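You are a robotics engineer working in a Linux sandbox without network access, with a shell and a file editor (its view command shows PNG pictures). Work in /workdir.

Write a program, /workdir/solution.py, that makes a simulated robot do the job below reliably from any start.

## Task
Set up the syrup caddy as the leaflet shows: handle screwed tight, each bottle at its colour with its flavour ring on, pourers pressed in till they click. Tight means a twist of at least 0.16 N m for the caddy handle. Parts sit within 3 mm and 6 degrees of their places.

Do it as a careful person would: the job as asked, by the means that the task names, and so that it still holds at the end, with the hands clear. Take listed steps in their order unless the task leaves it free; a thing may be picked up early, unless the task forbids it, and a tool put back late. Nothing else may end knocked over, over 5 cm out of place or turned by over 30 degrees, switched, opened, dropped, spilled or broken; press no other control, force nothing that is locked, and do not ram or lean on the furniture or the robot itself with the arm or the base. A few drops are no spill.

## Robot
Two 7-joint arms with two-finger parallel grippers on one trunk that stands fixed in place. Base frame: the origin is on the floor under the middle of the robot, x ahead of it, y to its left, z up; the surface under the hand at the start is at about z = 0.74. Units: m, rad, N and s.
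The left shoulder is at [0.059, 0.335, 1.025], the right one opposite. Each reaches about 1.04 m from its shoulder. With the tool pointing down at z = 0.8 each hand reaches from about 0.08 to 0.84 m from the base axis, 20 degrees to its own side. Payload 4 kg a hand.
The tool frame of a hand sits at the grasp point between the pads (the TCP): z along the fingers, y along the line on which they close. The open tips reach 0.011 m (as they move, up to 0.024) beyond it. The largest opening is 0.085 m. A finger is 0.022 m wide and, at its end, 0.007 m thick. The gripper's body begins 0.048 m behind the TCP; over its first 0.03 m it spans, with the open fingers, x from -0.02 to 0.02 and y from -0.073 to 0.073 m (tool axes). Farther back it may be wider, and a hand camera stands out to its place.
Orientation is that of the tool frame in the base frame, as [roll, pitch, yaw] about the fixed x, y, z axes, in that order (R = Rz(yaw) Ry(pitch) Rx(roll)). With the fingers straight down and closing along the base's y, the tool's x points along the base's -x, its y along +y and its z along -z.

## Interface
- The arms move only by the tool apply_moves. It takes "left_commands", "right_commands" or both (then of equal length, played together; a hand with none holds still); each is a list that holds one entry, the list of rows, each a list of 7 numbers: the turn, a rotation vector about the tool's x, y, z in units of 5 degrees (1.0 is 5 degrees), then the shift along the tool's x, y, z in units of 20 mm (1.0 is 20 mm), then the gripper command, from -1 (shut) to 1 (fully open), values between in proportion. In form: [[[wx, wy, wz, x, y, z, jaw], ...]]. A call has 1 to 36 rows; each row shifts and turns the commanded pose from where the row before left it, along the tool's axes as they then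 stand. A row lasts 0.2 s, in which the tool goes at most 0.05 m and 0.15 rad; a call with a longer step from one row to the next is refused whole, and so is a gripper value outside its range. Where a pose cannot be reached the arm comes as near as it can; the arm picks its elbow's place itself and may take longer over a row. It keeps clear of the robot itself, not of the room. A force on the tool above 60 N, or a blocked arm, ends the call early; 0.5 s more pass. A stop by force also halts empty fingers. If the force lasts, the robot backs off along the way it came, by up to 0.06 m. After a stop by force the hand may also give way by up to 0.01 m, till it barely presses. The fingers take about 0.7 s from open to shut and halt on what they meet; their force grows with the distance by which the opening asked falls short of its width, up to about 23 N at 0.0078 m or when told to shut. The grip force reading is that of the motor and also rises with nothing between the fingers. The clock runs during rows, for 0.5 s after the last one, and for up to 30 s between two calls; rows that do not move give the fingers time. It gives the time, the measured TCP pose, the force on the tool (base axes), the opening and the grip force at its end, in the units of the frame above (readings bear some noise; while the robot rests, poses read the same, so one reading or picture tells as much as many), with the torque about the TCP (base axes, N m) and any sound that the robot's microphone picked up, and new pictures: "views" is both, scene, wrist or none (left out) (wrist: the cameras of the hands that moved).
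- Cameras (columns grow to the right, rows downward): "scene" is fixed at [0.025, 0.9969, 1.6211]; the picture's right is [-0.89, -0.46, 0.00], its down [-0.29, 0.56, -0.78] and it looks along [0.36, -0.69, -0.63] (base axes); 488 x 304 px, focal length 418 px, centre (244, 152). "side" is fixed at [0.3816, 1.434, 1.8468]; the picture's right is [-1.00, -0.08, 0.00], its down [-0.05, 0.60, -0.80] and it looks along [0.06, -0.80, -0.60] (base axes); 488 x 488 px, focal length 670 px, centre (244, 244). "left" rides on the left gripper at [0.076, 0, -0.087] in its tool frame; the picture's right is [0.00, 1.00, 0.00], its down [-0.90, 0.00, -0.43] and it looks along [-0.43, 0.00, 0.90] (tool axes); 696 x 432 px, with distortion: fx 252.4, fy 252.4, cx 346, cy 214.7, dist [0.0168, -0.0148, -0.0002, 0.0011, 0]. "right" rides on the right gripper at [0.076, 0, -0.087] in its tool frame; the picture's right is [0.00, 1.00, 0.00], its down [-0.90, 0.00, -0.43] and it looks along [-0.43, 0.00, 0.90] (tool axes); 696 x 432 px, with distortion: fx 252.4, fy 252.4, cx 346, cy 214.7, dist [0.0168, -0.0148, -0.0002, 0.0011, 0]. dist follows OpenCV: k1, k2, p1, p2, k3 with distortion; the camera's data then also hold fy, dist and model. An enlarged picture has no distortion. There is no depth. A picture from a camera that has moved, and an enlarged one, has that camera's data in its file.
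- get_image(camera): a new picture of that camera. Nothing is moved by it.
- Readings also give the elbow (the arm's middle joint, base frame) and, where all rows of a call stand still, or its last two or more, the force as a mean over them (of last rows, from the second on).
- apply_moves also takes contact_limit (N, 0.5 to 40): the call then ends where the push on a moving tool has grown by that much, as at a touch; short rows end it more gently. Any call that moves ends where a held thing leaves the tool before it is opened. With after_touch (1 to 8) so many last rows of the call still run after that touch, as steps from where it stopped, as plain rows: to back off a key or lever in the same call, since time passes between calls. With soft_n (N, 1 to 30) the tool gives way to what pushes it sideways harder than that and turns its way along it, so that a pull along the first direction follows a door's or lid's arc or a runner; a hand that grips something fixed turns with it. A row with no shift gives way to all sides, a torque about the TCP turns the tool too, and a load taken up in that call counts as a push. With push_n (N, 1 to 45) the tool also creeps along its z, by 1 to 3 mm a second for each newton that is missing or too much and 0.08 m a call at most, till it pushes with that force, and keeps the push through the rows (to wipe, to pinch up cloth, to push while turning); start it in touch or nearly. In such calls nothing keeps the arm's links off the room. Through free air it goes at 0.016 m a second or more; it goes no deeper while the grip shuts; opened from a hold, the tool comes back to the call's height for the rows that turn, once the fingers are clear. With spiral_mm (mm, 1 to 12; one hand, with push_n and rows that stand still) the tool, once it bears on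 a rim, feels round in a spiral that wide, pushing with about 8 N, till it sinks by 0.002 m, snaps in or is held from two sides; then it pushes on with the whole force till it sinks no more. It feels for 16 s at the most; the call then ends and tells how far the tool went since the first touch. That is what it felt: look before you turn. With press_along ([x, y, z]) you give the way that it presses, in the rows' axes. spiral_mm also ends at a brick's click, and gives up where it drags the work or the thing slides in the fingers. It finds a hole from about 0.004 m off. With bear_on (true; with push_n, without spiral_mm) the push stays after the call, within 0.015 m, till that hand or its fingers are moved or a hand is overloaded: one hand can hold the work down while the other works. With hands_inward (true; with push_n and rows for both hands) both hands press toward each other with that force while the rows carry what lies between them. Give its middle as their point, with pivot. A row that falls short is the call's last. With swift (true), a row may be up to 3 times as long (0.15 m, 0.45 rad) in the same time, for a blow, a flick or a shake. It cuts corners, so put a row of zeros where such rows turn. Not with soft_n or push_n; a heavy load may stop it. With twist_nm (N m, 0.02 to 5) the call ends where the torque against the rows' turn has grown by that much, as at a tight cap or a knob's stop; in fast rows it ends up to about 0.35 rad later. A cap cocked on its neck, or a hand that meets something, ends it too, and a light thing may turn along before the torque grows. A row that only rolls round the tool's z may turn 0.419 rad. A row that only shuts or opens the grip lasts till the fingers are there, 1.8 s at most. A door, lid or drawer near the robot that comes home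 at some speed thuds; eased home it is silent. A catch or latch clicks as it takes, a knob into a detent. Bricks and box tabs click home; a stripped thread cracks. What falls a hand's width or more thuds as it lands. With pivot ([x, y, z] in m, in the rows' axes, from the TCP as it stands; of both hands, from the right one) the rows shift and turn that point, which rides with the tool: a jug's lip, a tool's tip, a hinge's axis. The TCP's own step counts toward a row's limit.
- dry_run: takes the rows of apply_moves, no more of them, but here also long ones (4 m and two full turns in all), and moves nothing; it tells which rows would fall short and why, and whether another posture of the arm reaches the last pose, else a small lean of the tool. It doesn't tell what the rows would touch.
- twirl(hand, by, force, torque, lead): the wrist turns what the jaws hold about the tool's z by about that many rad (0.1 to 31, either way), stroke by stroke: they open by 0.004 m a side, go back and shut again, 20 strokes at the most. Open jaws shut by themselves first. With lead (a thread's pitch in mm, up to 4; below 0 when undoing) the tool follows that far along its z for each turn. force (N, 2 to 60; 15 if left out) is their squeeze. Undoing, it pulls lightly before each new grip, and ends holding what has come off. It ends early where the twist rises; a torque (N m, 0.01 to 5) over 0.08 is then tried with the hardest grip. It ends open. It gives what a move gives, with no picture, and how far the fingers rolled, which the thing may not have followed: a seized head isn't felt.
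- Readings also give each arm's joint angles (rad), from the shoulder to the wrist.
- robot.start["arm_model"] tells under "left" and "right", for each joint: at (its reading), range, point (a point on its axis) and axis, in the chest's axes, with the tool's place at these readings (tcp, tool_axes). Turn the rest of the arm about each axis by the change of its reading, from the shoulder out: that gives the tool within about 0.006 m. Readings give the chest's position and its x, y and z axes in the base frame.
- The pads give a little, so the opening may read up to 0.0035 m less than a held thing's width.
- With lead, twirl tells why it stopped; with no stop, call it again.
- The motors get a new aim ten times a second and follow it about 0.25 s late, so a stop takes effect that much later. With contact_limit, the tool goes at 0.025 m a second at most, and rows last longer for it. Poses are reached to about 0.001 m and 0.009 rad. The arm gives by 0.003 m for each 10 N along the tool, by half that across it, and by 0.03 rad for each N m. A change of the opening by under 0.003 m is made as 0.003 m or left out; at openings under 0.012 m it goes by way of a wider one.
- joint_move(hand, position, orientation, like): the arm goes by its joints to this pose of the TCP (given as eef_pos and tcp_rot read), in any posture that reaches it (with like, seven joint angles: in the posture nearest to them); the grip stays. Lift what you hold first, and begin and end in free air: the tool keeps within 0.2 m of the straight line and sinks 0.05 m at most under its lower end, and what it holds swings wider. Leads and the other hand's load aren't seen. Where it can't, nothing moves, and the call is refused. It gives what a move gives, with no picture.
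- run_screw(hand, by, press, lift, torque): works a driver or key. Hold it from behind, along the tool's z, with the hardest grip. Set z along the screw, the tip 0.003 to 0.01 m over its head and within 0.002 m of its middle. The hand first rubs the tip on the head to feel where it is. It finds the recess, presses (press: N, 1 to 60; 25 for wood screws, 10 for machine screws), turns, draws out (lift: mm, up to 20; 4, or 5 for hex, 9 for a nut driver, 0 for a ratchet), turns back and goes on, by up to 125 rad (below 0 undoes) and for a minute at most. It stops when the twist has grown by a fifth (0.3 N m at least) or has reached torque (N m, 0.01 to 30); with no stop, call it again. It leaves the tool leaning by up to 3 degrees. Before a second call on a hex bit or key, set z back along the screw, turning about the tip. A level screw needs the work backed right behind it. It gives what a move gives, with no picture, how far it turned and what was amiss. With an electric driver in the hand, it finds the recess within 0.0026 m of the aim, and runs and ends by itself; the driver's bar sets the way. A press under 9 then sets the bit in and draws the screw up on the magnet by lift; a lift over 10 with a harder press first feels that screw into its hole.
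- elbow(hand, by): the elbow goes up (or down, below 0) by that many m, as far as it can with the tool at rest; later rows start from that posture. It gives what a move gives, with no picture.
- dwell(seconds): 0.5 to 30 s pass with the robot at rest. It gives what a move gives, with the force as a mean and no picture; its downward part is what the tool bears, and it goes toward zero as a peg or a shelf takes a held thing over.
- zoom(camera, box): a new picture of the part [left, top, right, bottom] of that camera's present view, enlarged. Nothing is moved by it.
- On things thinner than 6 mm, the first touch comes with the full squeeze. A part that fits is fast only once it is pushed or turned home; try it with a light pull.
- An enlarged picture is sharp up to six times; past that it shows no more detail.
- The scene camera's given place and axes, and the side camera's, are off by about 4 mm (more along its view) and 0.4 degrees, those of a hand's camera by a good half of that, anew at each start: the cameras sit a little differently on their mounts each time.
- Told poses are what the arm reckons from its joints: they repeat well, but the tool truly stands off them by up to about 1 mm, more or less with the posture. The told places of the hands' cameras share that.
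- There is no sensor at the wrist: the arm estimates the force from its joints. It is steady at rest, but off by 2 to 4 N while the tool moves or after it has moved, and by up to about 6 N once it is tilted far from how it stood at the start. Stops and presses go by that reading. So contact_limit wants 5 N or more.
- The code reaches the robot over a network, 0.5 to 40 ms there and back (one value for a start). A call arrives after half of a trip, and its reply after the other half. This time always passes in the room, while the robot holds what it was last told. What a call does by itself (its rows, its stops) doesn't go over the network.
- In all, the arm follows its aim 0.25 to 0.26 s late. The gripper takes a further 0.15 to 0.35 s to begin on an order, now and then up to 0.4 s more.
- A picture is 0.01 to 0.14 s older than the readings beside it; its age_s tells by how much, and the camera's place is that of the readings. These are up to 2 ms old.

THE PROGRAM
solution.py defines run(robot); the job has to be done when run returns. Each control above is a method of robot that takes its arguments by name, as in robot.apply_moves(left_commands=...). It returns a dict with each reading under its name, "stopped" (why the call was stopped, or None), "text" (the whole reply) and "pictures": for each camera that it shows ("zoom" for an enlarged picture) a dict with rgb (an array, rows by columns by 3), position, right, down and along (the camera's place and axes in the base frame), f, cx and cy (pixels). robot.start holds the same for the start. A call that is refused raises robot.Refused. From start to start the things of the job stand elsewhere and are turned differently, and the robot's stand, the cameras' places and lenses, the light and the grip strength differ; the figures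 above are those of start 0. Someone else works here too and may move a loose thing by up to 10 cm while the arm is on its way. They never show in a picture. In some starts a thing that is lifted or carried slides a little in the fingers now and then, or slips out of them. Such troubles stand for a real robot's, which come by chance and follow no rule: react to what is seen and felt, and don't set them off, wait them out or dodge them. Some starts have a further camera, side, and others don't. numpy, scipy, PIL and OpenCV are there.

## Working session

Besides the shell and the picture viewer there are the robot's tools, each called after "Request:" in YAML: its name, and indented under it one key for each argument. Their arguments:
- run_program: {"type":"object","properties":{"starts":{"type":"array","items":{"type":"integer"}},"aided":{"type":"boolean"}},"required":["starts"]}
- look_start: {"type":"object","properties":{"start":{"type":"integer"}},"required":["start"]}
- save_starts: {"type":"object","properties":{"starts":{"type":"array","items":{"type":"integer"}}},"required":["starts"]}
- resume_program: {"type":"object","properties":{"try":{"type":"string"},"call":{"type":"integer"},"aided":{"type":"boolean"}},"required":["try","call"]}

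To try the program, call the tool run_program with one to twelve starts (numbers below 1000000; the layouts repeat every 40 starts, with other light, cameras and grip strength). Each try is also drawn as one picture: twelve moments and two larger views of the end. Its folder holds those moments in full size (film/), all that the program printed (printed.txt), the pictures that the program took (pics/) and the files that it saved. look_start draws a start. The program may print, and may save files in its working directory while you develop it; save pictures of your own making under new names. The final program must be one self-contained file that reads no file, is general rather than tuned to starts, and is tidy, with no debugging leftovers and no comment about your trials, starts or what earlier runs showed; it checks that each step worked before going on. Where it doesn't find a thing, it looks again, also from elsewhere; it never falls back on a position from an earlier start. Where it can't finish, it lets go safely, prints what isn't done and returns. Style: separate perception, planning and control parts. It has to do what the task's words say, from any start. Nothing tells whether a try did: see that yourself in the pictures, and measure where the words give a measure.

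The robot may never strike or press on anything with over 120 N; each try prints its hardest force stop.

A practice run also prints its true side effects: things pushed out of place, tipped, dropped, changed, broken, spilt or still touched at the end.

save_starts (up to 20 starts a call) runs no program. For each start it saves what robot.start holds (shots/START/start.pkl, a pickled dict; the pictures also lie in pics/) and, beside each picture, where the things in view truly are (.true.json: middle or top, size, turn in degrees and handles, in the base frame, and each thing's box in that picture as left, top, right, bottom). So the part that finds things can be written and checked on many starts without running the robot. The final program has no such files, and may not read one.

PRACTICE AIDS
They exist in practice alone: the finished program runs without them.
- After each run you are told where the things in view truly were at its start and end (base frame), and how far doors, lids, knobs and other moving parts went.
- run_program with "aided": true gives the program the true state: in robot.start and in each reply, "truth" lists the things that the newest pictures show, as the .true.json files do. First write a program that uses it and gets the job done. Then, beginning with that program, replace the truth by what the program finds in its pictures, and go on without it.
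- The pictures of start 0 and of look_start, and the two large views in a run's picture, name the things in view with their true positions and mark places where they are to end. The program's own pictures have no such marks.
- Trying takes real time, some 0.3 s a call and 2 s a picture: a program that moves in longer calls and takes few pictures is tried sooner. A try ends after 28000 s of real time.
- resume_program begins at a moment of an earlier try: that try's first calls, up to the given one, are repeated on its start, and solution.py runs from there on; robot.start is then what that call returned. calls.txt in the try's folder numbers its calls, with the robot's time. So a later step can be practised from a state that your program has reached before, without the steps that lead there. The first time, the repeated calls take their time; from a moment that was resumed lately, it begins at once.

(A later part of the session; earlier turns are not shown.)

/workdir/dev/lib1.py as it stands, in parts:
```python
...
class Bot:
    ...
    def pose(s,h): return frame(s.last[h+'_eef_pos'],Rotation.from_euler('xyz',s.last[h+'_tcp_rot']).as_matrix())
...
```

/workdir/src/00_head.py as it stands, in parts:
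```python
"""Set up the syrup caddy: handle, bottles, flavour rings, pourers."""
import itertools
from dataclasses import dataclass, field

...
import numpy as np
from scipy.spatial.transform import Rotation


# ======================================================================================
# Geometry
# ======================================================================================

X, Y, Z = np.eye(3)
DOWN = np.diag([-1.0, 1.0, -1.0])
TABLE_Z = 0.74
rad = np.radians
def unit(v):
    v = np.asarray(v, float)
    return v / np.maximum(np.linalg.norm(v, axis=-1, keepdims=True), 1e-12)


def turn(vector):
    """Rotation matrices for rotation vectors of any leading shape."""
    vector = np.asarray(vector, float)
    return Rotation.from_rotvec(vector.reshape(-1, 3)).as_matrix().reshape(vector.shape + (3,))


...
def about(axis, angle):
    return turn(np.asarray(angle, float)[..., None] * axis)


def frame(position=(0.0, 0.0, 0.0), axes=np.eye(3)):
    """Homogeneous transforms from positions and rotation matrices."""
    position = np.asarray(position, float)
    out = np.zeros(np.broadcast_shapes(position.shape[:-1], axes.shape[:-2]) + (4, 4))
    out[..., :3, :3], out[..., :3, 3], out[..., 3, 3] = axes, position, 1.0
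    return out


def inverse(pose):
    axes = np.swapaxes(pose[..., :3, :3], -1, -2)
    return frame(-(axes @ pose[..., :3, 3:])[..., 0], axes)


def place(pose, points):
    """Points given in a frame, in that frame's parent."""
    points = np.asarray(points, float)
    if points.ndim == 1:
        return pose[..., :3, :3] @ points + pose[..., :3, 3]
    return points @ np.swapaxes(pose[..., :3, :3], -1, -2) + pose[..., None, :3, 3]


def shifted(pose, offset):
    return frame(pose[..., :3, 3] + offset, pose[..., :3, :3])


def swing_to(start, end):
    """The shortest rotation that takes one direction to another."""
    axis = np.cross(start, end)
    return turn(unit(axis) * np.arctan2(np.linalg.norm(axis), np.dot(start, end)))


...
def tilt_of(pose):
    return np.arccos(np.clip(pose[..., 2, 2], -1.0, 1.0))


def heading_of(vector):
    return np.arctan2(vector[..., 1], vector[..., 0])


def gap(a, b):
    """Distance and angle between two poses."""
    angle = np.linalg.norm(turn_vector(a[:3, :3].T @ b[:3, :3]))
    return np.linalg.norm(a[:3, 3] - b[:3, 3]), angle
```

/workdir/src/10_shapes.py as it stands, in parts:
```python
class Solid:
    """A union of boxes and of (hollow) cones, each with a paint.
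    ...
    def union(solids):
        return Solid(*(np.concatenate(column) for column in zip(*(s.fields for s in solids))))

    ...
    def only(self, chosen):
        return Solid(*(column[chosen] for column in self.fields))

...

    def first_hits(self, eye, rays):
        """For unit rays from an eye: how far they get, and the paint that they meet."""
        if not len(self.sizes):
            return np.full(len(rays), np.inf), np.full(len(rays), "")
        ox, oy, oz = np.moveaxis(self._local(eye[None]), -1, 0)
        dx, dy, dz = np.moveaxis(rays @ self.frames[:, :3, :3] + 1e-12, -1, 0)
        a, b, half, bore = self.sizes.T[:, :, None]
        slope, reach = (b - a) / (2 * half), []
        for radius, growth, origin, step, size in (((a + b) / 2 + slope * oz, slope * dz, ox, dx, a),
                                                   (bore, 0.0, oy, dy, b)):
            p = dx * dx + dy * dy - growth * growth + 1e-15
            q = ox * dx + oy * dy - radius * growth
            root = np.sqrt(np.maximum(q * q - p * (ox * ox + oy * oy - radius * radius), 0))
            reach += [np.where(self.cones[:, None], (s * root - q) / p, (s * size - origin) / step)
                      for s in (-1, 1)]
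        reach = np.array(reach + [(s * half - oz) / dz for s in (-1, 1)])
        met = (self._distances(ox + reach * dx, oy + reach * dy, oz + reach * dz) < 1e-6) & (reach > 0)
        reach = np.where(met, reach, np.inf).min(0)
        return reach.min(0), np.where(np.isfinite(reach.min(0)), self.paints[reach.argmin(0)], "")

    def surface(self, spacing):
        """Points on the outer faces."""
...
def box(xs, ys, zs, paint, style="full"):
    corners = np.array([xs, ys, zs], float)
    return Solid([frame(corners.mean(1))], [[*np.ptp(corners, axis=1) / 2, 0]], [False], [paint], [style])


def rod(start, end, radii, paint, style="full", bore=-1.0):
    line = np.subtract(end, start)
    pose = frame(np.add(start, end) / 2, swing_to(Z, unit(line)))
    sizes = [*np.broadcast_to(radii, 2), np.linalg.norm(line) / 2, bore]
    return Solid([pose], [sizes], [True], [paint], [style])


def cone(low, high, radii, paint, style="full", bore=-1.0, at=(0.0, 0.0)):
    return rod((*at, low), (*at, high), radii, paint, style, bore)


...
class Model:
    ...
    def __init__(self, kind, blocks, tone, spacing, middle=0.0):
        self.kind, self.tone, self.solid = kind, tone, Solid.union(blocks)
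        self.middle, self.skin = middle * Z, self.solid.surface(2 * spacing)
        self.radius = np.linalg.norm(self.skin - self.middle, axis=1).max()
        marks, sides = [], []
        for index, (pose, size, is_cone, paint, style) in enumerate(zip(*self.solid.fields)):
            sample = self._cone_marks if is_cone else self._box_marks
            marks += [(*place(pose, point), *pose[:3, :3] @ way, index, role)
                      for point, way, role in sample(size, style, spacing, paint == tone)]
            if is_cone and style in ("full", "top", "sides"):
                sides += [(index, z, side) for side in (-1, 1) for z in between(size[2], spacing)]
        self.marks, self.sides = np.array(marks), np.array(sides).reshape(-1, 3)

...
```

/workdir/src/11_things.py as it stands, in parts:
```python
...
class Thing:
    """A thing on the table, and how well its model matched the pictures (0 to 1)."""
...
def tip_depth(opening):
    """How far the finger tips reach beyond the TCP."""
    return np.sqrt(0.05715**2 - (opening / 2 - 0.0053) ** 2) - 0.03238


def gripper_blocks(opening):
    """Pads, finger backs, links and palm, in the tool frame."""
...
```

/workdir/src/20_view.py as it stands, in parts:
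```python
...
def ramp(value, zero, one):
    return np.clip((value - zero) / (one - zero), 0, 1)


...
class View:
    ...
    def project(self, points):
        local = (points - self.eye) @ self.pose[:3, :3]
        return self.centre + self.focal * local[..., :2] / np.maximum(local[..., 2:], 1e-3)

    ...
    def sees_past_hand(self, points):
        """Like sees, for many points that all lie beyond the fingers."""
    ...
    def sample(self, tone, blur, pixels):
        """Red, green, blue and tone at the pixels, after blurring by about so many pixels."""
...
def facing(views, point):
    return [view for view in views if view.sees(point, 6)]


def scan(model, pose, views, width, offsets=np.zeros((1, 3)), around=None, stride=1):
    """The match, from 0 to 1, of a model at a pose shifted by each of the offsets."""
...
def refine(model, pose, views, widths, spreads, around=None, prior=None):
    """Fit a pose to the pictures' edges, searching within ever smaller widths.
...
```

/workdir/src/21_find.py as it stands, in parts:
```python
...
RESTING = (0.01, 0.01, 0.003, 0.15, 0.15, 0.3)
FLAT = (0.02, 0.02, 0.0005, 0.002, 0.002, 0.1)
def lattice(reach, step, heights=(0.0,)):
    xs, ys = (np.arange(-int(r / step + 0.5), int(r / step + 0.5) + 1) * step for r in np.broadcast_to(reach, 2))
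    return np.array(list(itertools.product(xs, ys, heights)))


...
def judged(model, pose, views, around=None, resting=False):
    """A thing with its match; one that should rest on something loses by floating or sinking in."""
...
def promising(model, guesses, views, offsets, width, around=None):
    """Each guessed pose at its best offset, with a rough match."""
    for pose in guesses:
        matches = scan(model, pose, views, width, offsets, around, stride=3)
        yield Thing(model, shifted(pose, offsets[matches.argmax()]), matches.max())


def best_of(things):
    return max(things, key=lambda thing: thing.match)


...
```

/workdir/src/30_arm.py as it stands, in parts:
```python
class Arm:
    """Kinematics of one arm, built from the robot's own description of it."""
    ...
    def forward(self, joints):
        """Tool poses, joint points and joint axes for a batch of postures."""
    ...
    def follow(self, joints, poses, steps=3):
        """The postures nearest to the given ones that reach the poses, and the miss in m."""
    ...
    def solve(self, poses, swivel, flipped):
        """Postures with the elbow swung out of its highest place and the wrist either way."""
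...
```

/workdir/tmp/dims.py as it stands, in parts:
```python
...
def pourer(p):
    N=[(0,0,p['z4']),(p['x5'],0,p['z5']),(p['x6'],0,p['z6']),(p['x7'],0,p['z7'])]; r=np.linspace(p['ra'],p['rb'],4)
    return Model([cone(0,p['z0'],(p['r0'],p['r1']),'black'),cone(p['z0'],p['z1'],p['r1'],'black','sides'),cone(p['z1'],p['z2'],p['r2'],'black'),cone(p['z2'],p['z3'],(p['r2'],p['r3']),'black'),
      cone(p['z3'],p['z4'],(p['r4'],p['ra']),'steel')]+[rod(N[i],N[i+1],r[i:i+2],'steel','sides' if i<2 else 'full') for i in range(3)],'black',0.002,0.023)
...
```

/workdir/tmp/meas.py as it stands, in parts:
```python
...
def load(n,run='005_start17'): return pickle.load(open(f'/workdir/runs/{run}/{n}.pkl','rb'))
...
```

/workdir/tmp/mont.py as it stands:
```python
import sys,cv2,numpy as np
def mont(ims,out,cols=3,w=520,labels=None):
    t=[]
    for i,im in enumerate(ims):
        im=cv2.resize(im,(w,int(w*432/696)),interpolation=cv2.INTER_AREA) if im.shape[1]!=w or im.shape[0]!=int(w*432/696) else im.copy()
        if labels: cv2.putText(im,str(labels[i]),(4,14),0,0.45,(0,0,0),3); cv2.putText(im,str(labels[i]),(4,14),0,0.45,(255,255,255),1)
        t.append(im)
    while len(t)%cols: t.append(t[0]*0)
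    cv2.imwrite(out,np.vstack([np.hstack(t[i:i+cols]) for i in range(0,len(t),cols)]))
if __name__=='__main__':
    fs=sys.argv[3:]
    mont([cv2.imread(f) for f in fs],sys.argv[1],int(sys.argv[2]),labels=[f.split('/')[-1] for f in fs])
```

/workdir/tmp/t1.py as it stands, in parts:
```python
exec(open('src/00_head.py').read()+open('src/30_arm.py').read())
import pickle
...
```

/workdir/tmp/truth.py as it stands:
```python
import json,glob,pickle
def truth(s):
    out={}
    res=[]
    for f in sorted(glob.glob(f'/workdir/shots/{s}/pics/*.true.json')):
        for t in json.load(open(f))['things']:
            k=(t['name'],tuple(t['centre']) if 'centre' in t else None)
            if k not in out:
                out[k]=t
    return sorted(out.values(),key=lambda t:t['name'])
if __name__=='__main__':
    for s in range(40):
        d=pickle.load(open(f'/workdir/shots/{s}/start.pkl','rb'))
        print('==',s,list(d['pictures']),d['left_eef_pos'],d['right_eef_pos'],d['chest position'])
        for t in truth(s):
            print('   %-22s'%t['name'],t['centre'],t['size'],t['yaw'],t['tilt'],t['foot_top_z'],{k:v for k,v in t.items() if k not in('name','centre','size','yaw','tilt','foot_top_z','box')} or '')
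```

```bash
cd /workdir; python3 - <<'E'
import re
p='src/10_shapes.py'; s=open(p).read()
s=s.replace('''    def first_hits(self, eye, rays):''','''    def least_gaps(self, balls, cap):
        """For sets of balls (sets, balls, x y z radius): how near each set comes, up to a cap."""
        half = np.where(self.cones[:, None], self.sizes[:, :2].max(1, keepdims=True), self.sizes[:, :2])
        extents = (np.abs(self.frames[:, :3, :3]) @ np.c_[half, self.sizes[:, 2]][..., None])[..., 0]
        low, high = (self.centres - extents).min(0), (self.centres + extents).max(0)
        near = True
        for axis in range(3):
            near = near & (np.abs(balls[..., axis] - (low + high)[axis] / 2) - balls[..., 3]
                           < (high - low)[axis] / 2 + cap)
        gaps = np.full(balls.shape[:2], cap)
        if near.any():
            gaps[near] = self.distances(balls[near][:, :3]).min(0) - balls[near][:, 3]
        return np.minimum(gaps.min(1), cap)

    def first_hits(self, eye, rays):''')
open(p,'w').write(s)
p='src/30_arm.py'; s=open(p).read()
s='''

# ======================================================================================
# Planning
# ======================================================================================
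'''+s
s+='''
    def links(self, joints):
        """Balls that cover the upper arm and the forearm."""
        points = self.forward(joints)[1]
        steps = np.linspace(0, 1, 8)[:, None]
        centres = [points[:, i, None] + steps * (points[:, i + 2, None] - points[:, i, None]) for i in (1, 3)]
        return balls_at(np.concatenate(centres, 1)[:, 2:], 0.062)

    def solid(self, joints):
        """The whole arm as an obstacle to the other one."""
        tool, points, _ = (part[0] for part in self.forward(joints[None]))
        line = [self.shoulder - 0.3 * Z, points[1], points[3], points[5], tool[:3, 3]]
        return Solid.union([rod(a, b, 0.07, "room") for a, b in zip(line, line[1:])])
'''
open(p,'w').write(s)
E
cat > src/31_space.py <<'E'


FREE_AIR = 0.02
STRETCH = (0.30, 0.728)


def balls_at(points, radius=0.0):
    points = np.asarray(points, float)
    return np.concatenate([points, np.full(points.shape[:-1] + (1,), radius)], -1)


def carried(poses, balls):
    """The balls of a shape at each of the tool's poses."""
    radii = np.broadcast_to(balls[:, 3:], (len(poses), len(balls), 1))
    return np.concatenate([place(poses, balls[:, :3]), radii], -1)


@functools.lru_cache
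def empty_hand(*openings):
    """Balls that cover the hand at the given openings, with its camera and wrist."""
    gripper = Solid.union(gripper_blocks(max(openings)))
    pads = Solid.union(gripper_blocks(min(openings)))
    bulk = Solid.union([cone(-0.14, -0.078, 0.0425, "hand"),
                        box((-0.058, -0.03), (-0.02, 0.02), (-0.117, -0.08), "hand"),
                        box((0.03, 0.1), (-0.022, 0.022), (-0.12, -0.08), "hand"),
                        box((0.03, 0.088), (-0.045, 0.045), (-0.175, -0.142), "hand")])
    return np.r_[balls_at(gripper.only(gripper.paints == "black").surface(0.008)),
                 balls_at(pads.only(pads.styles == "full").surface(0.012)),
                 balls_at(gripper.only(gripper.paints == "hand").surface(0.016), 0.001),
                 balls_at(bulk.surface(0.022), 0.005),
                 balls_at(np.arange(-0.14, -0.33, -0.03)[:, None] * Z, 0.054)]


def laden_hand(width, model, in_hand):
    return np.r_[empty_hand(width), balls_at(place(in_hand, model.hull))]


class Space:
    """Where one arm may go among obstacles, each given with the gap that it likes to be kept."""

    def __init__(self, arm, obstacles):
        self.arm = arm
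        self.solids, self.comfort = [o[0] for o in obstacles], np.array([o[1] for o in obstacles])

    def gaps(self, balls, cap=FREE_AIR + 0.005):
        return np.stack([solid.least_gaps(balls, cap) for solid in self.solids], -1)

    def crowding(self, gaps):
        """A cost for passing near things, endless for touching them."""
        return np.where(gaps.min(-1) < 0.0004, np.inf, 2 * (ramp(gaps / self.comfort, 1, 0) ** 2).sum(-1))

    def within_reach(self, poses):
        wrists = poses[:, :3, 3] - self.arm.lengths[2] * poses[:, :3, 2]
        spans = np.linalg.norm(wrists - self.arm.shoulder, axis=1)
        return (spans > STRETCH[0]) & (spans < STRETCH[1])

    def strain(self, joints, miss):
        """A cost for postures near joint limits, singular ones and obstacles."""
        room, gaps = self.arm.room(joints), self.gaps(self.arm.links(joints), 0.04).min(1)
        cost = (ramp(room, 0.5, 0.1) ** 2 + ramp(np.abs(joints[:, 5]), 0.5, 0.15) ** 2 + ramp(gaps, 0.04, 0.01) ** 2
                + 0.5 * ramp(np.abs(joints[:, 4]), 1.3, 2.6))
        return np.where((miss < 0.001) & (room > 0.1) & (gaps > 0.01), cost, np.inf)

    def postures(self, poses, near):
        """For each pose, the easiest posture and its cost."""
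        swivels = np.tile(rad([0, -15, 15, -30, 30, -50, 50]), 2)
        every, flipped = np.tile(swivels, len(poses)), np.tile(np.arange(14) > 6, len(poses))
        joints, miss = self.arm.solve(np.repeat(poses, 14, 0), every, flipped)
        cost = (self.strain(joints, miss) + 0.8 * every**2 + 0.12 * np.abs(joints - near).max(1)).reshape(-1, 14)
        return joints.reshape(-1, 14, 7)[np.arange(len(poses)), cost.argmin(1)], cost.min(1)

    def appraise(self, poses, rise, shape, near):
        """Costs of working at the poses, and the postures at the given rise above them."""
        costs, joints = np.full(len(poses), np.inf), np.zeros((len(poses), 7))
        above = shifted(poses, rise * Z)
        left = np.flatnonzero(self.within_reach(poses) & self.within_reach(above))
        if len(left):
            gaps = [self.gaps(carried(shifted(poses[left], h * Z), shape), self.comfort.max())
                    for h in np.linspace(0, rise, 3 if rise else 1)]
            costs[left] = self.crowding(np.min(gaps, 0))
            left = np.flatnonzero(np.isfinite(costs))
        if len(left):
            joints[left], strain = self.postures(above[left], near)
            lower = self.strain(*self.arm.follow(joints[left], poses[left]))
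            costs[left] += np.maximum(strain, lower)
        return costs, joints

    def corridor(self, pose, joints, shape):
        """The best straight way from a pose into free air: its end's pose and posture, or None."""
        start = self.gaps(carried(pose[None], shape))[0]
        if start.min() >= FREE_AIR:
            return pose, joints
        ways = np.array([Z] + [about(Z, bearing) @ about(Y, slope) @ Z for slope in rad([25, 50, 80])
                               for bearing in rad(np.arange(0, 360, 45))])
        costs, best = 0.3 * (1 - ways[:, 2]), (np.inf, None)
        for length in (0.008, 0.016, 0.028, 0.04, 0.055, 0.07, 0.09, 0.11, 0.13, 0.15, 0.18):
            left = np.flatnonzero(costs + 3 * length < best[0])
            if not len(left):
                break
            poses = shifted(pose, length * ways[left])
            gaps = self.gaps(carried(poses, shape))
            costs[left] += 0.5 * self.crowding(np.where(gaps >= start - 0.0002, np.maximum(gaps, 0.001), gaps))
            ends, miss = self.arm.follow(np.tile(joints, (len(left), 1)), poses, 5)
            costs[left[(miss > 0.001) | (self.arm.room(ends) < 0.06) | ~self.within_reach(poses)]] = np.inf
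            totals = np.where(gaps.min(1) >= FREE_AIR, costs[left] + 3 * length, np.inf)
            if totals.min() < best[0]:
                best = totals.min(), (poses[totals.argmin()], ends[totals.argmin()])
        return best[1]

    def _passable(self, start, end, shape, upright, margin):
        steps = np.linspace(0, 1, 3 + int(np.abs(end - start).max() / 0.04))[:, None]
        joints = start + steps * (end - start)
        tools = self.arm.forward(joints)[0]
        path = tools[:, :3, 3]
        stray = np.linalg.norm(path - path[0] - steps * (path[-1] - path[0]), axis=1).max()
        if stray > 0.16 or path[:, 2].min() < min(path[0, 2], path[-1, 2]) - 0.04:
            return False
        if upright is not None:
            tilts = tilt_of(tools @ upright)
            if tilts.max() > max(tilts[0], tilts[-1]) + rad(25):
                return False
        away = np.minimum(*(np.linalg.norm(path - path[i], axis=1) for i in (0, -1)))
        needed = margin + 0.015 * ramp(away, 0.02, 0.1)
        return ((self.gaps(self.arm.links(joints), 0.04).min(1) > 0.005).all()
                and (self.gaps(carried(tools, shape), 0.04).min(1) > needed).all())

    def _raised(self, joints):
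        """Postures near one, with the tool higher up and nearer to the shoulder."""
        tool = self.arm.forward(joints[None])[0][0]
        inward = unit((self.arm.shoulder - tool[:3, 3]) * (1, 1, 0))
        moves = np.array([up * Z + back * inward for up, back in
                          ((0.05, 0.0), (0.06, 0.04), (0.1, 0.0), (0.12, 0.08), (0.2, 0.05), (0.18, 0.18))])
        raised, miss = self.arm.follow(np.tile(joints, (len(moves), 1)), shifted(tool, moves), 6)
        return list(raised[(miss < 0.002) & (self.arm.room(raised) > 0.1)])

    def route(self, start, goal, shape, home, upright=None):
        """Postures to pass through by straight joint moves, the goal last, or None."""
        nodes = np.array([start, goal, home, (start + goal) / 2] + self._raised(start) + self._raised(goal)
                         + self._raised((start + goal) / 2) + self._raised(home))
        ends = self.gaps(carried(self.arm.forward(nodes[:2])[0], shape)).min()
        margin = min(0.014, ends - 0.003)
        lengths = np.abs(nodes[:, None] - nodes).max(-1) + 0.1 * np.abs(nodes[:, None] - nodes).sum(-1) + 0.4
        checked = set()
        while True:
            distances, before = dijkstra(lengths, indices=0, return_predecessors=True)
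            if np.isinf(distances[1]):
                return None
            path = [1]
            while path[0] != 0:
                path.insert(0, before[path[0]])
            for a, b in zip(path, path[1:]):
                if (a, b) not in checked and not self._passable(nodes[a], nodes[b], shape, upright, margin):
                    lengths[a, b] = lengths[b, a] = np.inf
                    break
                checked.add((a, b))
            else:
                return nodes[path[1:]]
E
python3 - <<'E'
p='/workdir/src/00_head.py'; s=open(p).read()
s=s.replace('import itertools\n','import functools\nimport itertools\n').replace('from scipy.spatial','from scipy.sparse.csgraph import dijkstra\nfrom scipy.spatial')
open(p,'w').write(s)
p='/workdir/src/10_shapes.py'; s=open(p).read()
s=s.replace("""        self.radius = np.linalg""","""        self.hull = self.solid.only(np.isin(self.solid.paints, ("syrup",), invert=True)).surface(0.008)
        self.radius = np.linalg""")
open(p,'w').write(s)
E
cat > tmp/t8.py <<'E'
exec(open('/workdir/dev/pv.py').read())
print(len(empty_hand(0.04,0.03)),[(m.kind,len(m.hull),len(m.skin)) for m in (HANDLE,POURER,RINGS['mint'],BOTTLES['mint'])])
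st=pickle.load(open('/workdir/shots/17/start.pkl','rb')); ch=frame(st['chest position'],np.array(st['chest axes']).T)
for h in('left','right'):
    a=Arm(st['arm_model'][h],ch); q=np.array([st[h+'_joint angles']]); print(a.forward(q)[0][0,:3,3],st[h+'_eef_pos'],a.forward(q)[1][0],a.shoulder,a.lengths)
E
python3 tmp/t8.py
```

```text
703 [('handle', 230, 318), ('pourer', 140, 373), ('ring', 51, 112), ('bottle', 507, 1146)]
[0.513  0.1794 1.042 ] [0.5131, 0.179, 1.0416] [[0.0597 0.3301 0.8963]
 [0.0593 0.3355 1.0247]
 [0.1578 0.3497 1.2101]
 [0.2539 0.3523 1.3974]
 [0.4245 0.2362 1.3676]
 [0.5126 0.1798 1.3515]
 [0.5128 0.1795 1.1841]] [0.0597 0.3301 1.0247] [0.4208 0.3143 0.3095]
[ 0.4097 -0.2081  1.0892] [0.41, -0.2086, 1.0892] [[ 0.0599 -0.3299  0.8963]
 [ 0.057  -0.3344  1.0247]
 [ 0.1161 -0.3805  1.2214]
 [ 0.1749 -0.4167  1.4202]
 [ 0.3293 -0.2773  1.4066]
 [ 0.4096 -0.2087  1.3987]
 [ 0.4096 -0.2084  1.2313]] [ 0.0599 -0.3299  1.0247] [0.4207 0.3144 0.3095]
```

```bash
cd /workdir; cat >> src/21_find.py <<'E'


def followed(thing, views, around):
    """A thing fitted anew near the pose that it is believed to have."""
    views = facing(views, thing.middle)
    if not views:
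        return Thing(thing.model, thing.pose)
    offsets = lattice(0.006, 0.002)
    matches = scan(thing.model, thing.pose, views, 0.002, offsets, around, stride=2)
    start = shifted(thing.pose, offsets[(matches - 4 * np.linalg.norm(offsets, axis=1)).argmax()])
    if thing.model.kind not in ("handle", "bottle", "ring", "pourer"):
        spreads = FLAT
    else:
        spreads = RESTING if len(views) > 1 else (0.005, 0.005, 0.0003, 0.01, 0.01, 0.03)
    pose = refine(thing.model, start, views, (0.002, 0.001, 0.0006), spreads, around, thing.pose)
    return judged(thing.model, pose, views, around)


def fit_held(model, in_hand, tool, view, around):
    """Where a held part lies in the tool's frame, and its match; it may have slid or swung."""
    believed = tool @ in_hand

    def fitted(pose, shift, swing):
        spreads = np.diag([shift, 0.0003, shift, 0.005, swing, 0.005]) ** 2
        spreads[3:, 3:] += 0.03**2 * np.outer(in_hand[:3, 2], in_hand[:3, 2])
        axes = np.kron(np.eye(2), tool[:3, :3])
        lever = np.eye(6)
        lever[:3, 3:] = np.cross(np.eye(3), place(pose, model.middle) - place(tool, 0.013 * Z)).T
        spreads = lever @ axes @ spreads @ axes.T @ lever.T
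        return judged(model, refine(model, pose, [view], (0.002, 0.001, 0.0005), spreads, around), [view], around)

    best = fitted(believed, 0.001, 0.015)
    slides = np.array(list(itertools.product(np.arange(-0.012, 0.0121, 0.002), [0], np.arange(-0.006, 0.0161, 0.002))))
    swings = [tool @ frame(0.013 * Z, about(Y, angle)) @ frame(-0.013 * Z) @ in_hand
              for angle in rad([-40, -30, -20, -12, -6, 0, 6, 12, 20, 30, 40])]
    slipped = best_of(promising(model, swings, [view], slides @ tool[:3, :3].T, 0.0015, around))
    slipped = fitted(slipped.pose, 0.003, 0.08)
    best = slipped if slipped.match > best.match + 0.04 else best
    return inverse(tool) @ best.pose, best.match


def label_order(caddy, views):
    """The flavours of the caddy's cups, read from the labels in front of them."""
    shares = np.zeros((4, 4))
    for cup, y in enumerate(CUP_PLACES):
        points = place(caddy.pose, lattice((0.004, 0.018), 0.004) + (-0.0375, y, 0.0187))
        for view in views:
            if view.sees_past_hand(points).all():
                shares[cup] += [view.sample(f, 1, view.project(points))[..., 3].mean() for f in FLAVOURS]
    order = max(itertools.permutations(range(4)), key=lambda order: np.sqrt(shares[range(4), order]).sum())
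    return [FLAVOURS[i] for i in order]
E
cat > src/22_scene.py <<'E'


PARTS = {"handle": HANDLE,
         **{f"{flavour} ring": RINGS[flavour] for flavour in FLAVOURS},
         **{f"{flavour} bottle": BOTTLES[flavour] for flavour in FLAVOURS},
         **{f"pourer {number}": POURER for number in (1, 2, 3, 4)}}
FIXTURES = {"bottle board": (BOTTLE_BOARD, (0.03, 0.28, 0.0)),
            "pourer board": (POURER_BOARD, (0.04, -0.27, 0.0)),
            "leaflet": (LEAFLET, (0.2, 0.0, 0.0))}
PAINT_HEIGHTS = {"handle": (0.154, 0.015), "ring": (0.01, 0.022, 0.034),
                 "bottle": (0.022, 0.04, 0.06), "pourer": (0.013, 0.024, 0.035)}
COMFORT = {"board": 0.003, "leaflet": 0.015}


@dataclass
class Socket:
    """Where a part is to sit, how deep it goes in, and the thing that takes it."""

    pose: np.ndarray
    depth: float = 0.0
    host: str = None
    keyed: bool = False


class Scene:
    """What is known of the table: the things by name, and the room about them."""

    def __init__(self):
        self.things, self.flavours, self.origin = {}, list(FLAVOURS), None
        self.room = [box((0.15, 1.3), (-1.0, 1.2), (0.6, TABLE_Z), "room")]

    def furnish(self, caddy):
        """Add the wall at the table's right end and the shelf over its back, with a margin."""
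        self.things["caddy"], self.origin = caddy, caddy.pose[:3, 3]
        x, y, _ = self.origin
        self.room += [box((-0.5, 1.3), (y - 1.0, y - 0.66), (0.6, 2.0), "room"),
                      box((x + 0.08, x + 0.6), (-1.0, 1.2), (1.34, 1.42), "room"),
                      box((x + 0.43, x + 0.6), (-1.0, 1.2), (0.6, 2.0), "room")]

    def obstacles(self, *without):
        """Solids, each with the gap that a hand should like to keep from it."""
        return [(solid, 0.003) for solid in self.room] + [
            (thing.solid, COMFORT.get(thing.model.kind, 0.01))
            for name, thing in self.things.items() if name not in without]

    def around(self, *without):
        return Solid.union([solid for solid, _ in self.obstacles(*without)])

    def on_caddy(self, name):
        x, y, z = place(inverse(self.things["caddy"].pose), self.things[name].pose[:3, 3])
        return name in PARTS and abs(x) < 0.03 and abs(y) < 0.126 and z > 0.012

    def update(self, name, thing):
        """Take in a new sight of a thing; what stands on the caddy goes along with it."""
        if name == "caddy":
            motion = thing.pose @ inverse(self.things[name].pose)
            if gap(thing.pose, self.things[name].pose)[0] > 0.003:
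                for rider in [self.things[other] for other in self.things if self.on_caddy(other)]:
                    rider.pose = motion @ rider.pose
        self.things[name] = thing

    def search_points(self, name, centre, reach):
        """The places at which a part's paint might show, apart from those that other things explain."""
        model = PARTS[name]
        points = lattice(reach, 0.005, PAINT_HEIGHTS[model.kind]) + (*centre[:2], TABLE_Z)
        points = points[(points[:, 0] > self.origin[0] - 0.34) & (points[:, 0] < self.origin[0] + 0.4)]
        for other, thing in self.things.items():
            alike = thing.solid.only(np.isin(thing.model.solid.paints, ("white", "label", model.tone)))
            if other != name and len(alike.paints):
                points = points[alike.distances(points).min(0) > 0.01]
        return points

    def socket(self, kind, flavour=None):
        """The place of the handle, or of one flavour's bottle, ring or pourer."""
        caddy = self.things["caddy"].pose
        if kind == "handle":
            return Socket(caddy @ frame(CUP_FLOOR * Z), STUD_TOP - CUP_FLOOR, "caddy")
        if kind == "bottle":
            cup = CUP_PLACES[self.flavours.index(flavour)]
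            return Socket(caddy @ frame((0.0, cup, CUP_FLOOR)), CUP_RIM - CUP_FLOOR, "caddy")
        host = f"{flavour} bottle"
        depth = BOTTLE_TOP - RING_SEAT if kind == "ring" else STEM
        mouth = np.r_[place(self.things[host].pose, BOTTLE_TOP * Z)[:2], TABLE_Z + CUP_FLOOR + BOTTLE_TOP]
        return Socket(frame(mouth - depth * Z, caddy[:3, :3]), depth, host, keyed=kind == "pourer")
E
cat > src/32_plan.py <<'E'


SPINS = rad(np.arange(0, 360, 10))
JAW_PLAY = 0.012
HOVER = 0.014
CAMERA = np.array([0.076, 0.0, -0.087])


@dataclass(frozen=True)
class Grip:
    """A way to hold a part: where on its axis, how far the finger tips pass that point, at what leans."""

    height: float
    width: float
    bite: float
    leans: tuple
    cost: float = 0.0
    for_mounting: bool = True

    def grasps(self, spins, lean=0.0, share=1.0):
        """Tool poses in the part's frame."""
        axes = about(Z, spins) @ about(Y, rad(lean)) @ DOWN
        return frame(self.height * Z, axes) @ frame((share * self.bite - tip_depth(self.width)) * Z)

    @property
    def open_shape(self):
        return empty_hand(self.width + JAW_PLAY, self.width)


GRIPS = {"handle": [Grip(0.143, 0.031, 0.012, (0, 10, 20, 45, 60, 75, 90, 105))],
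         "bottle": [Grip(0.104, 0.0246, 0.011, (0, 10, 20, 30, 40)),
                    Grip(0.056, 0.044, 0.010, (45, 60, 75, 90, 105, 120), for_mounting=False)],
         "ring": [Grip(0.009, 0.041, 0.006, (0, 10, 20, 30, 45, 60, 75, 90))],
         "pourer": [Grip(0.022, 0.0296, 0.008, (0, 10, 20, 30, 45, 60, 75, 90, 105, 120, 135))]}


@dataclass
class Visit:
    """The way in to a working pose: from free air to a point above it, then straight down."""

    side: str
    grip: Grip
    pose: np.ndarray
    rise: float
    outer: np.ndarray
    joints: np.ndarray


def awkwardness(poses):
    """A cost for a tool that leans, or whose fingers do not close level."""
    lean, skew = np.pi - tilt_of(poses), np.abs(np.arcsin(poses[:, 2, 1]))
    return np.where((lean < rad(100)) & (skew < rad(35)), 0.9 * lean + 0.5 * lean**2 + 2 * skew, np.inf)


class Choices:
    """The tool poses at which one arm could take or leave a part, with their costs."""

    def __init__(self, planner, side, name, thing, grip, grasps, rise, near, laden_first):
        self.side, self.grip, self.rise, self.poses = side, grip, rise, thing.pose @ grasps
        self.empty = planner.space(side, name, extra=[(thing.solid, 0.004)]), grip.open_shape
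        self.laden = planner.space(side, name), laden_hand(grip.width, thing.model, inverse(grasps[0]))
        self.passes = [self.laden, self.empty] if laden_first else [self.empty, self.laden]
        self.costs, self.joints, self.found = awkwardness(self.poses), np.zeros((len(grasps), 7)), {}
        left = np.isfinite(self.costs)
        costs, self.joints[left] = self.empty[0].appraise(self.poses[left], rise, grip.open_shape, near)
        self.costs[left] += costs + planner.whim(len(costs))

    def visit(self, index):
        """The way in to one of the poses, if there is a way in and a way out."""
        if index not in self.found:
            inner = shifted(self.poses[index], self.rise * Z)
            ways = [space.corridor(inner, self.joints[index], shape) for space, shape in self.passes]
            self.found[index] = all(ways) and Visit(self.side, self.grip, self.poses[index], self.rise, *ways[0])
        if not self.found[index]:
            self.costs[index] = np.inf
        return self.found[index]

    def best(self):
        while np.isfinite(self.costs.min()):
            if self.visit(self.costs.argmin()):
                return self.visit(self.costs.argmin())
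        return None


class Planner:
    """Chooses hands, grasps, postures and viewpoints for the scene as it is known."""

    def __init__(self, arms, scene):
        self.arms, self.scene, self.homes = arms, scene, {}
        self.variety, self.random = 0.0, np.random.default_rng(0)
        for side, arm in arms.items():
            pose = frame((0.33, 1.1 * arm.shoulder[1], 1.05), DOWN)
            self.homes[side] = arm.solve(pose[None], np.zeros(1), np.zeros(1, bool))[0][0]
        self.parked = {side: arm.solid(self.homes[side]) for side, arm in arms.items()}

    def whim(self, count):
        """Extra costs that make a renewed try differ from the one that failed."""
        return self.variety * self.random.random(count)

    def space(self, side, *without, extra=(), other=None):
        other = other or next(solid for key, solid in self.parked.items() if key != side)
        return Space(self.arms[side], self.scene.obstacles(*without) + [(other, 0.02), *extra])

    def viewpoint(self, point, distance, bearing, tilt, hands, ignore=None, apart_from=None):
        """The side, tool pose and posture for a clear look at a point from about the given way.

        The hands come as side: (joints, opening, cost of using it).
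        """
        bearings, tilts = (g.ravel() for g in np.meshgrid(rad(np.arange(-105, 106, 15)), rad([12, 25, 38, 52])))
        axes = about(Z, bearings) @ about(Y, rad(12) - tilts) @ DOWN
        sights = axes @ about(Y, rad(-12))[:, 2]
        poses = frame(point - distance * sights - axes @ CAMERA, axes)
        costs = np.arccos(np.clip(sights @ about(Z, bearing) @ about(Y, -tilt) @ -Z, -1, 1)) * 2
        if apart_from is not None:
            costs += 2 * ramp(sights @ unit(point - apart_from), np.cos(rad(40)), 1.0)
        if ignore:
            around = self.scene.around(ignore)
            for target in point + 0.012 * np.array([X, -X, Y, -Y, Z]):
                costs += 0.5 * (around.first_hits(target, -sights)[0] < distance)
        best = (np.inf, None)
        for side, (joints, opening, extra) in sorted(hands.items(), key=lambda item: item[1][2]):
            space = self.space(side)
            left = np.flatnonzero((costs + extra < best[0]) & space.within_reach(poses))
            left = left[np.argsort(costs[left])][:24]
            if len(left):
                postures, strain = space.postures(poses[left], joints)
                clear = space.gaps(carried(poses[left], empty_hand(opening)), 0.04).min(1) > 0.035
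                totals = np.where(clear, costs[left] + strain + extra + self.whim(len(left)), np.inf)
                if totals.min() < best[0]:
                    best = totals.min(), (side, poses[left[totals.argmin()]], postures[totals.argmin()])
        return best[1]

    def _styles(self, thing, sockets):
        """Each way to hold a part for each socket, with the least that it can cost."""
        spins = SPINS + heading_of(thing.pose[2, :2])
        for grip, socket, share in itertools.product(GRIPS[thing.model.kind], sockets, (1.0, 0.6, 0.25)):
            for lean in {sign * lean for lean in grip.leans for sign in (-1, 1)}:
                grasps = grip.grasps(spins, lean, share)
                own = grip.cost + 1.2 * (1 - share) + self.whim(1)[0]
                least = own + awkwardness(thing.pose @ grasps).min() + awkwardness(socket.pose @ grasps).min()
                if np.isfinite(least) and (grip.for_mounting or socket.host is None):
                    yield least, own, grip, grasps, socket

    def pick_rise(self, thing, grip):
        top = place(thing.pose, thing.model.hull)[:, 2].max()
        return max(0.035, top - place(thing.pose, grip.height * Z)[2] + 0.025)

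    def transfer(self, name, sockets, limit=np.inf):
        """The best visit for picking a part up so that it can go to one of the sockets, and that socket."""
        thing, best, picks = self.scene.things[name], (limit, None), {}
        for least, own, grip, grasps, socket in sorted(self._styles(thing, sockets), key=lambda style: style[0]):
            if least + 0.5 > best[0]:
                break
            for side, home in self.homes.items():
                key = side, grasps.tobytes()
                if key not in picks:
                    picks[key] = Choices(self, side, name, thing, grip, grasps, self.pick_rise(thing, grip), home, False)
                pick = picks[key]
                if own + pick.costs.min() + awkwardness(socket.pose @ grasps).min() >= best[0]:
                    continue
                put = Choices(self, side, name, Thing(thing.model, socket.pose), grip, grasps,
                              socket.depth + HOVER, home, True)
                extra = own + 0.12 * np.abs(pick.joints[:, None] - put.joints).max(-1)
                extra += socket.keyed * 1.5 * (1 - np.eye(len(SPINS)))
                while (table := extra + pick.costs[:, None] + put.costs).min() < best[0]:
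                    i, k = np.unravel_index(table.argmin(), table.shape)
                    if pick.visit(i) and put.visit(k):
                        best = table[i, k], (pick.visit(i), socket)
        return best[1]

    def placing(self, side, load, socket, near):
        """The best visit for putting a held part into a socket."""
        grasps = frame(axes=about(Z, SPINS)) @ inverse(load.in_hand)
        put = Choices(self, side, load.name, Thing(load.model, socket.pose), load.grip, grasps,
                      socket.depth + HOVER, near, True)
        put.costs[1:] += 1.5 * socket.keyed
        return put.best()

    def free_spots(self, name, near, lying):
        """A few sockets on the bare table in front, where a part can wait for a better grasp."""
        model, caddy = PARTS[name], self.scene.things["caddy"].pose[:3, 3]
        points = lattice((0.12, 0.42), 0.03) + (0.47, caddy[1], TABLE_Z + 0.01)
        things = Solid.union([thing.solid for other, thing in self.scene.things.items() if other != name])
        room = things.distances(points).min(0) - model.radius * lying
        points = points[(room > 0.045) & (points[:, 0] > self.scene.origin[0] - 0.25)]
        costs = (np.abs(points[:, 1] - (near[1] + caddy[1]) / 2) + np.abs(points[:, 0] - 0.47)
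                 - 2 * np.minimum(things.distances(points).min(0), 0.1) + 0.1 * self.whim(len(points)))
        sockets = []
        while len(sockets) < 3 and np.isfinite(costs.min(initial=np.inf)):
            spot = points[costs.argmin()]
            costs[np.linalg.norm(points - spot, axis=1) < 0.1] = np.inf
            axes = about(Y, -np.pi / 2 * lying)
            above = -((model.hull - model.middle) @ axes[2]).min()
            sockets.append(Socket(frame(np.r_[spot[:2], TABLE_Z + above] - axes @ model.middle, axes)))
        return sockets

    def twisting(self, name, angle):
        """The best visit for turning a mounted part about its axis from above, and how far it can turn."""
        thing, best = self.scene.things[name], (np.inf, None)
        grip = GRIPS[thing.model.kind][0]
        upright = Thing(thing.model, frame(thing.pose[:3, 3], swing_to(thing.pose[:3, 2], Z) @ thing.pose[:3, :3]))
        steps = int(np.ceil(abs(angle) / SPINS[1]))
        for (side, home), lean in itertools.product(self.homes.items(), (0, -10, 10)):
            choices = Choices(self, side, name, upright, grip, grip.grasps(SPINS, lean), 0.03, home, False)
            choices.passes = [choices.empty]
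            runs = np.arange(len(SPINS))[:, None] + int(np.sign(angle)) * np.arange(steps + 1)
            room = self.arms[side].room
            for index in np.flatnonzero(np.isfinite(choices.costs)):
                costs = np.maximum.accumulate(choices.costs[runs[index] % len(SPINS)])
                rolled = choices.joints[index] + np.outer(runs[index] - index, np.eye(7)[6]) * SPINS[1] * ROLL_SIGN
                costs[room(rolled) < 0.25] = np.inf
                costs[:-1] += 3 + 0.3 * np.arange(steps, 0, -1)
                costs[0] = np.inf if steps else costs[0]
                if costs.min() < best[0] and choices.visit(index):
                    reach = np.sign(angle) * min(abs(angle), costs.argmin() * SPINS[1])
                    best = costs.min(), (choices.visit(index), reach)
        return best[1]
E
cat > tmp/t8.py <<'E'
exec(open('/workdir/dev/pv.py').read())
st=pickle.load(open('/workdir/shots/17/start.pkl','rb')); ch=frame(st['chest position'],np.array(st['chest axes']).T)
for h in('left','right'):
    a=Arm(st['arm_model'][h],ch); q=np.array([st[h+'_joint angles']]); print(a.forward(q)[2][0,6])
E
python3 tmp/t8.py
```

```text
[ 0.0013 -0.0004 -1.    ]
[-0.0006 -0.0014  1.    ]
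```

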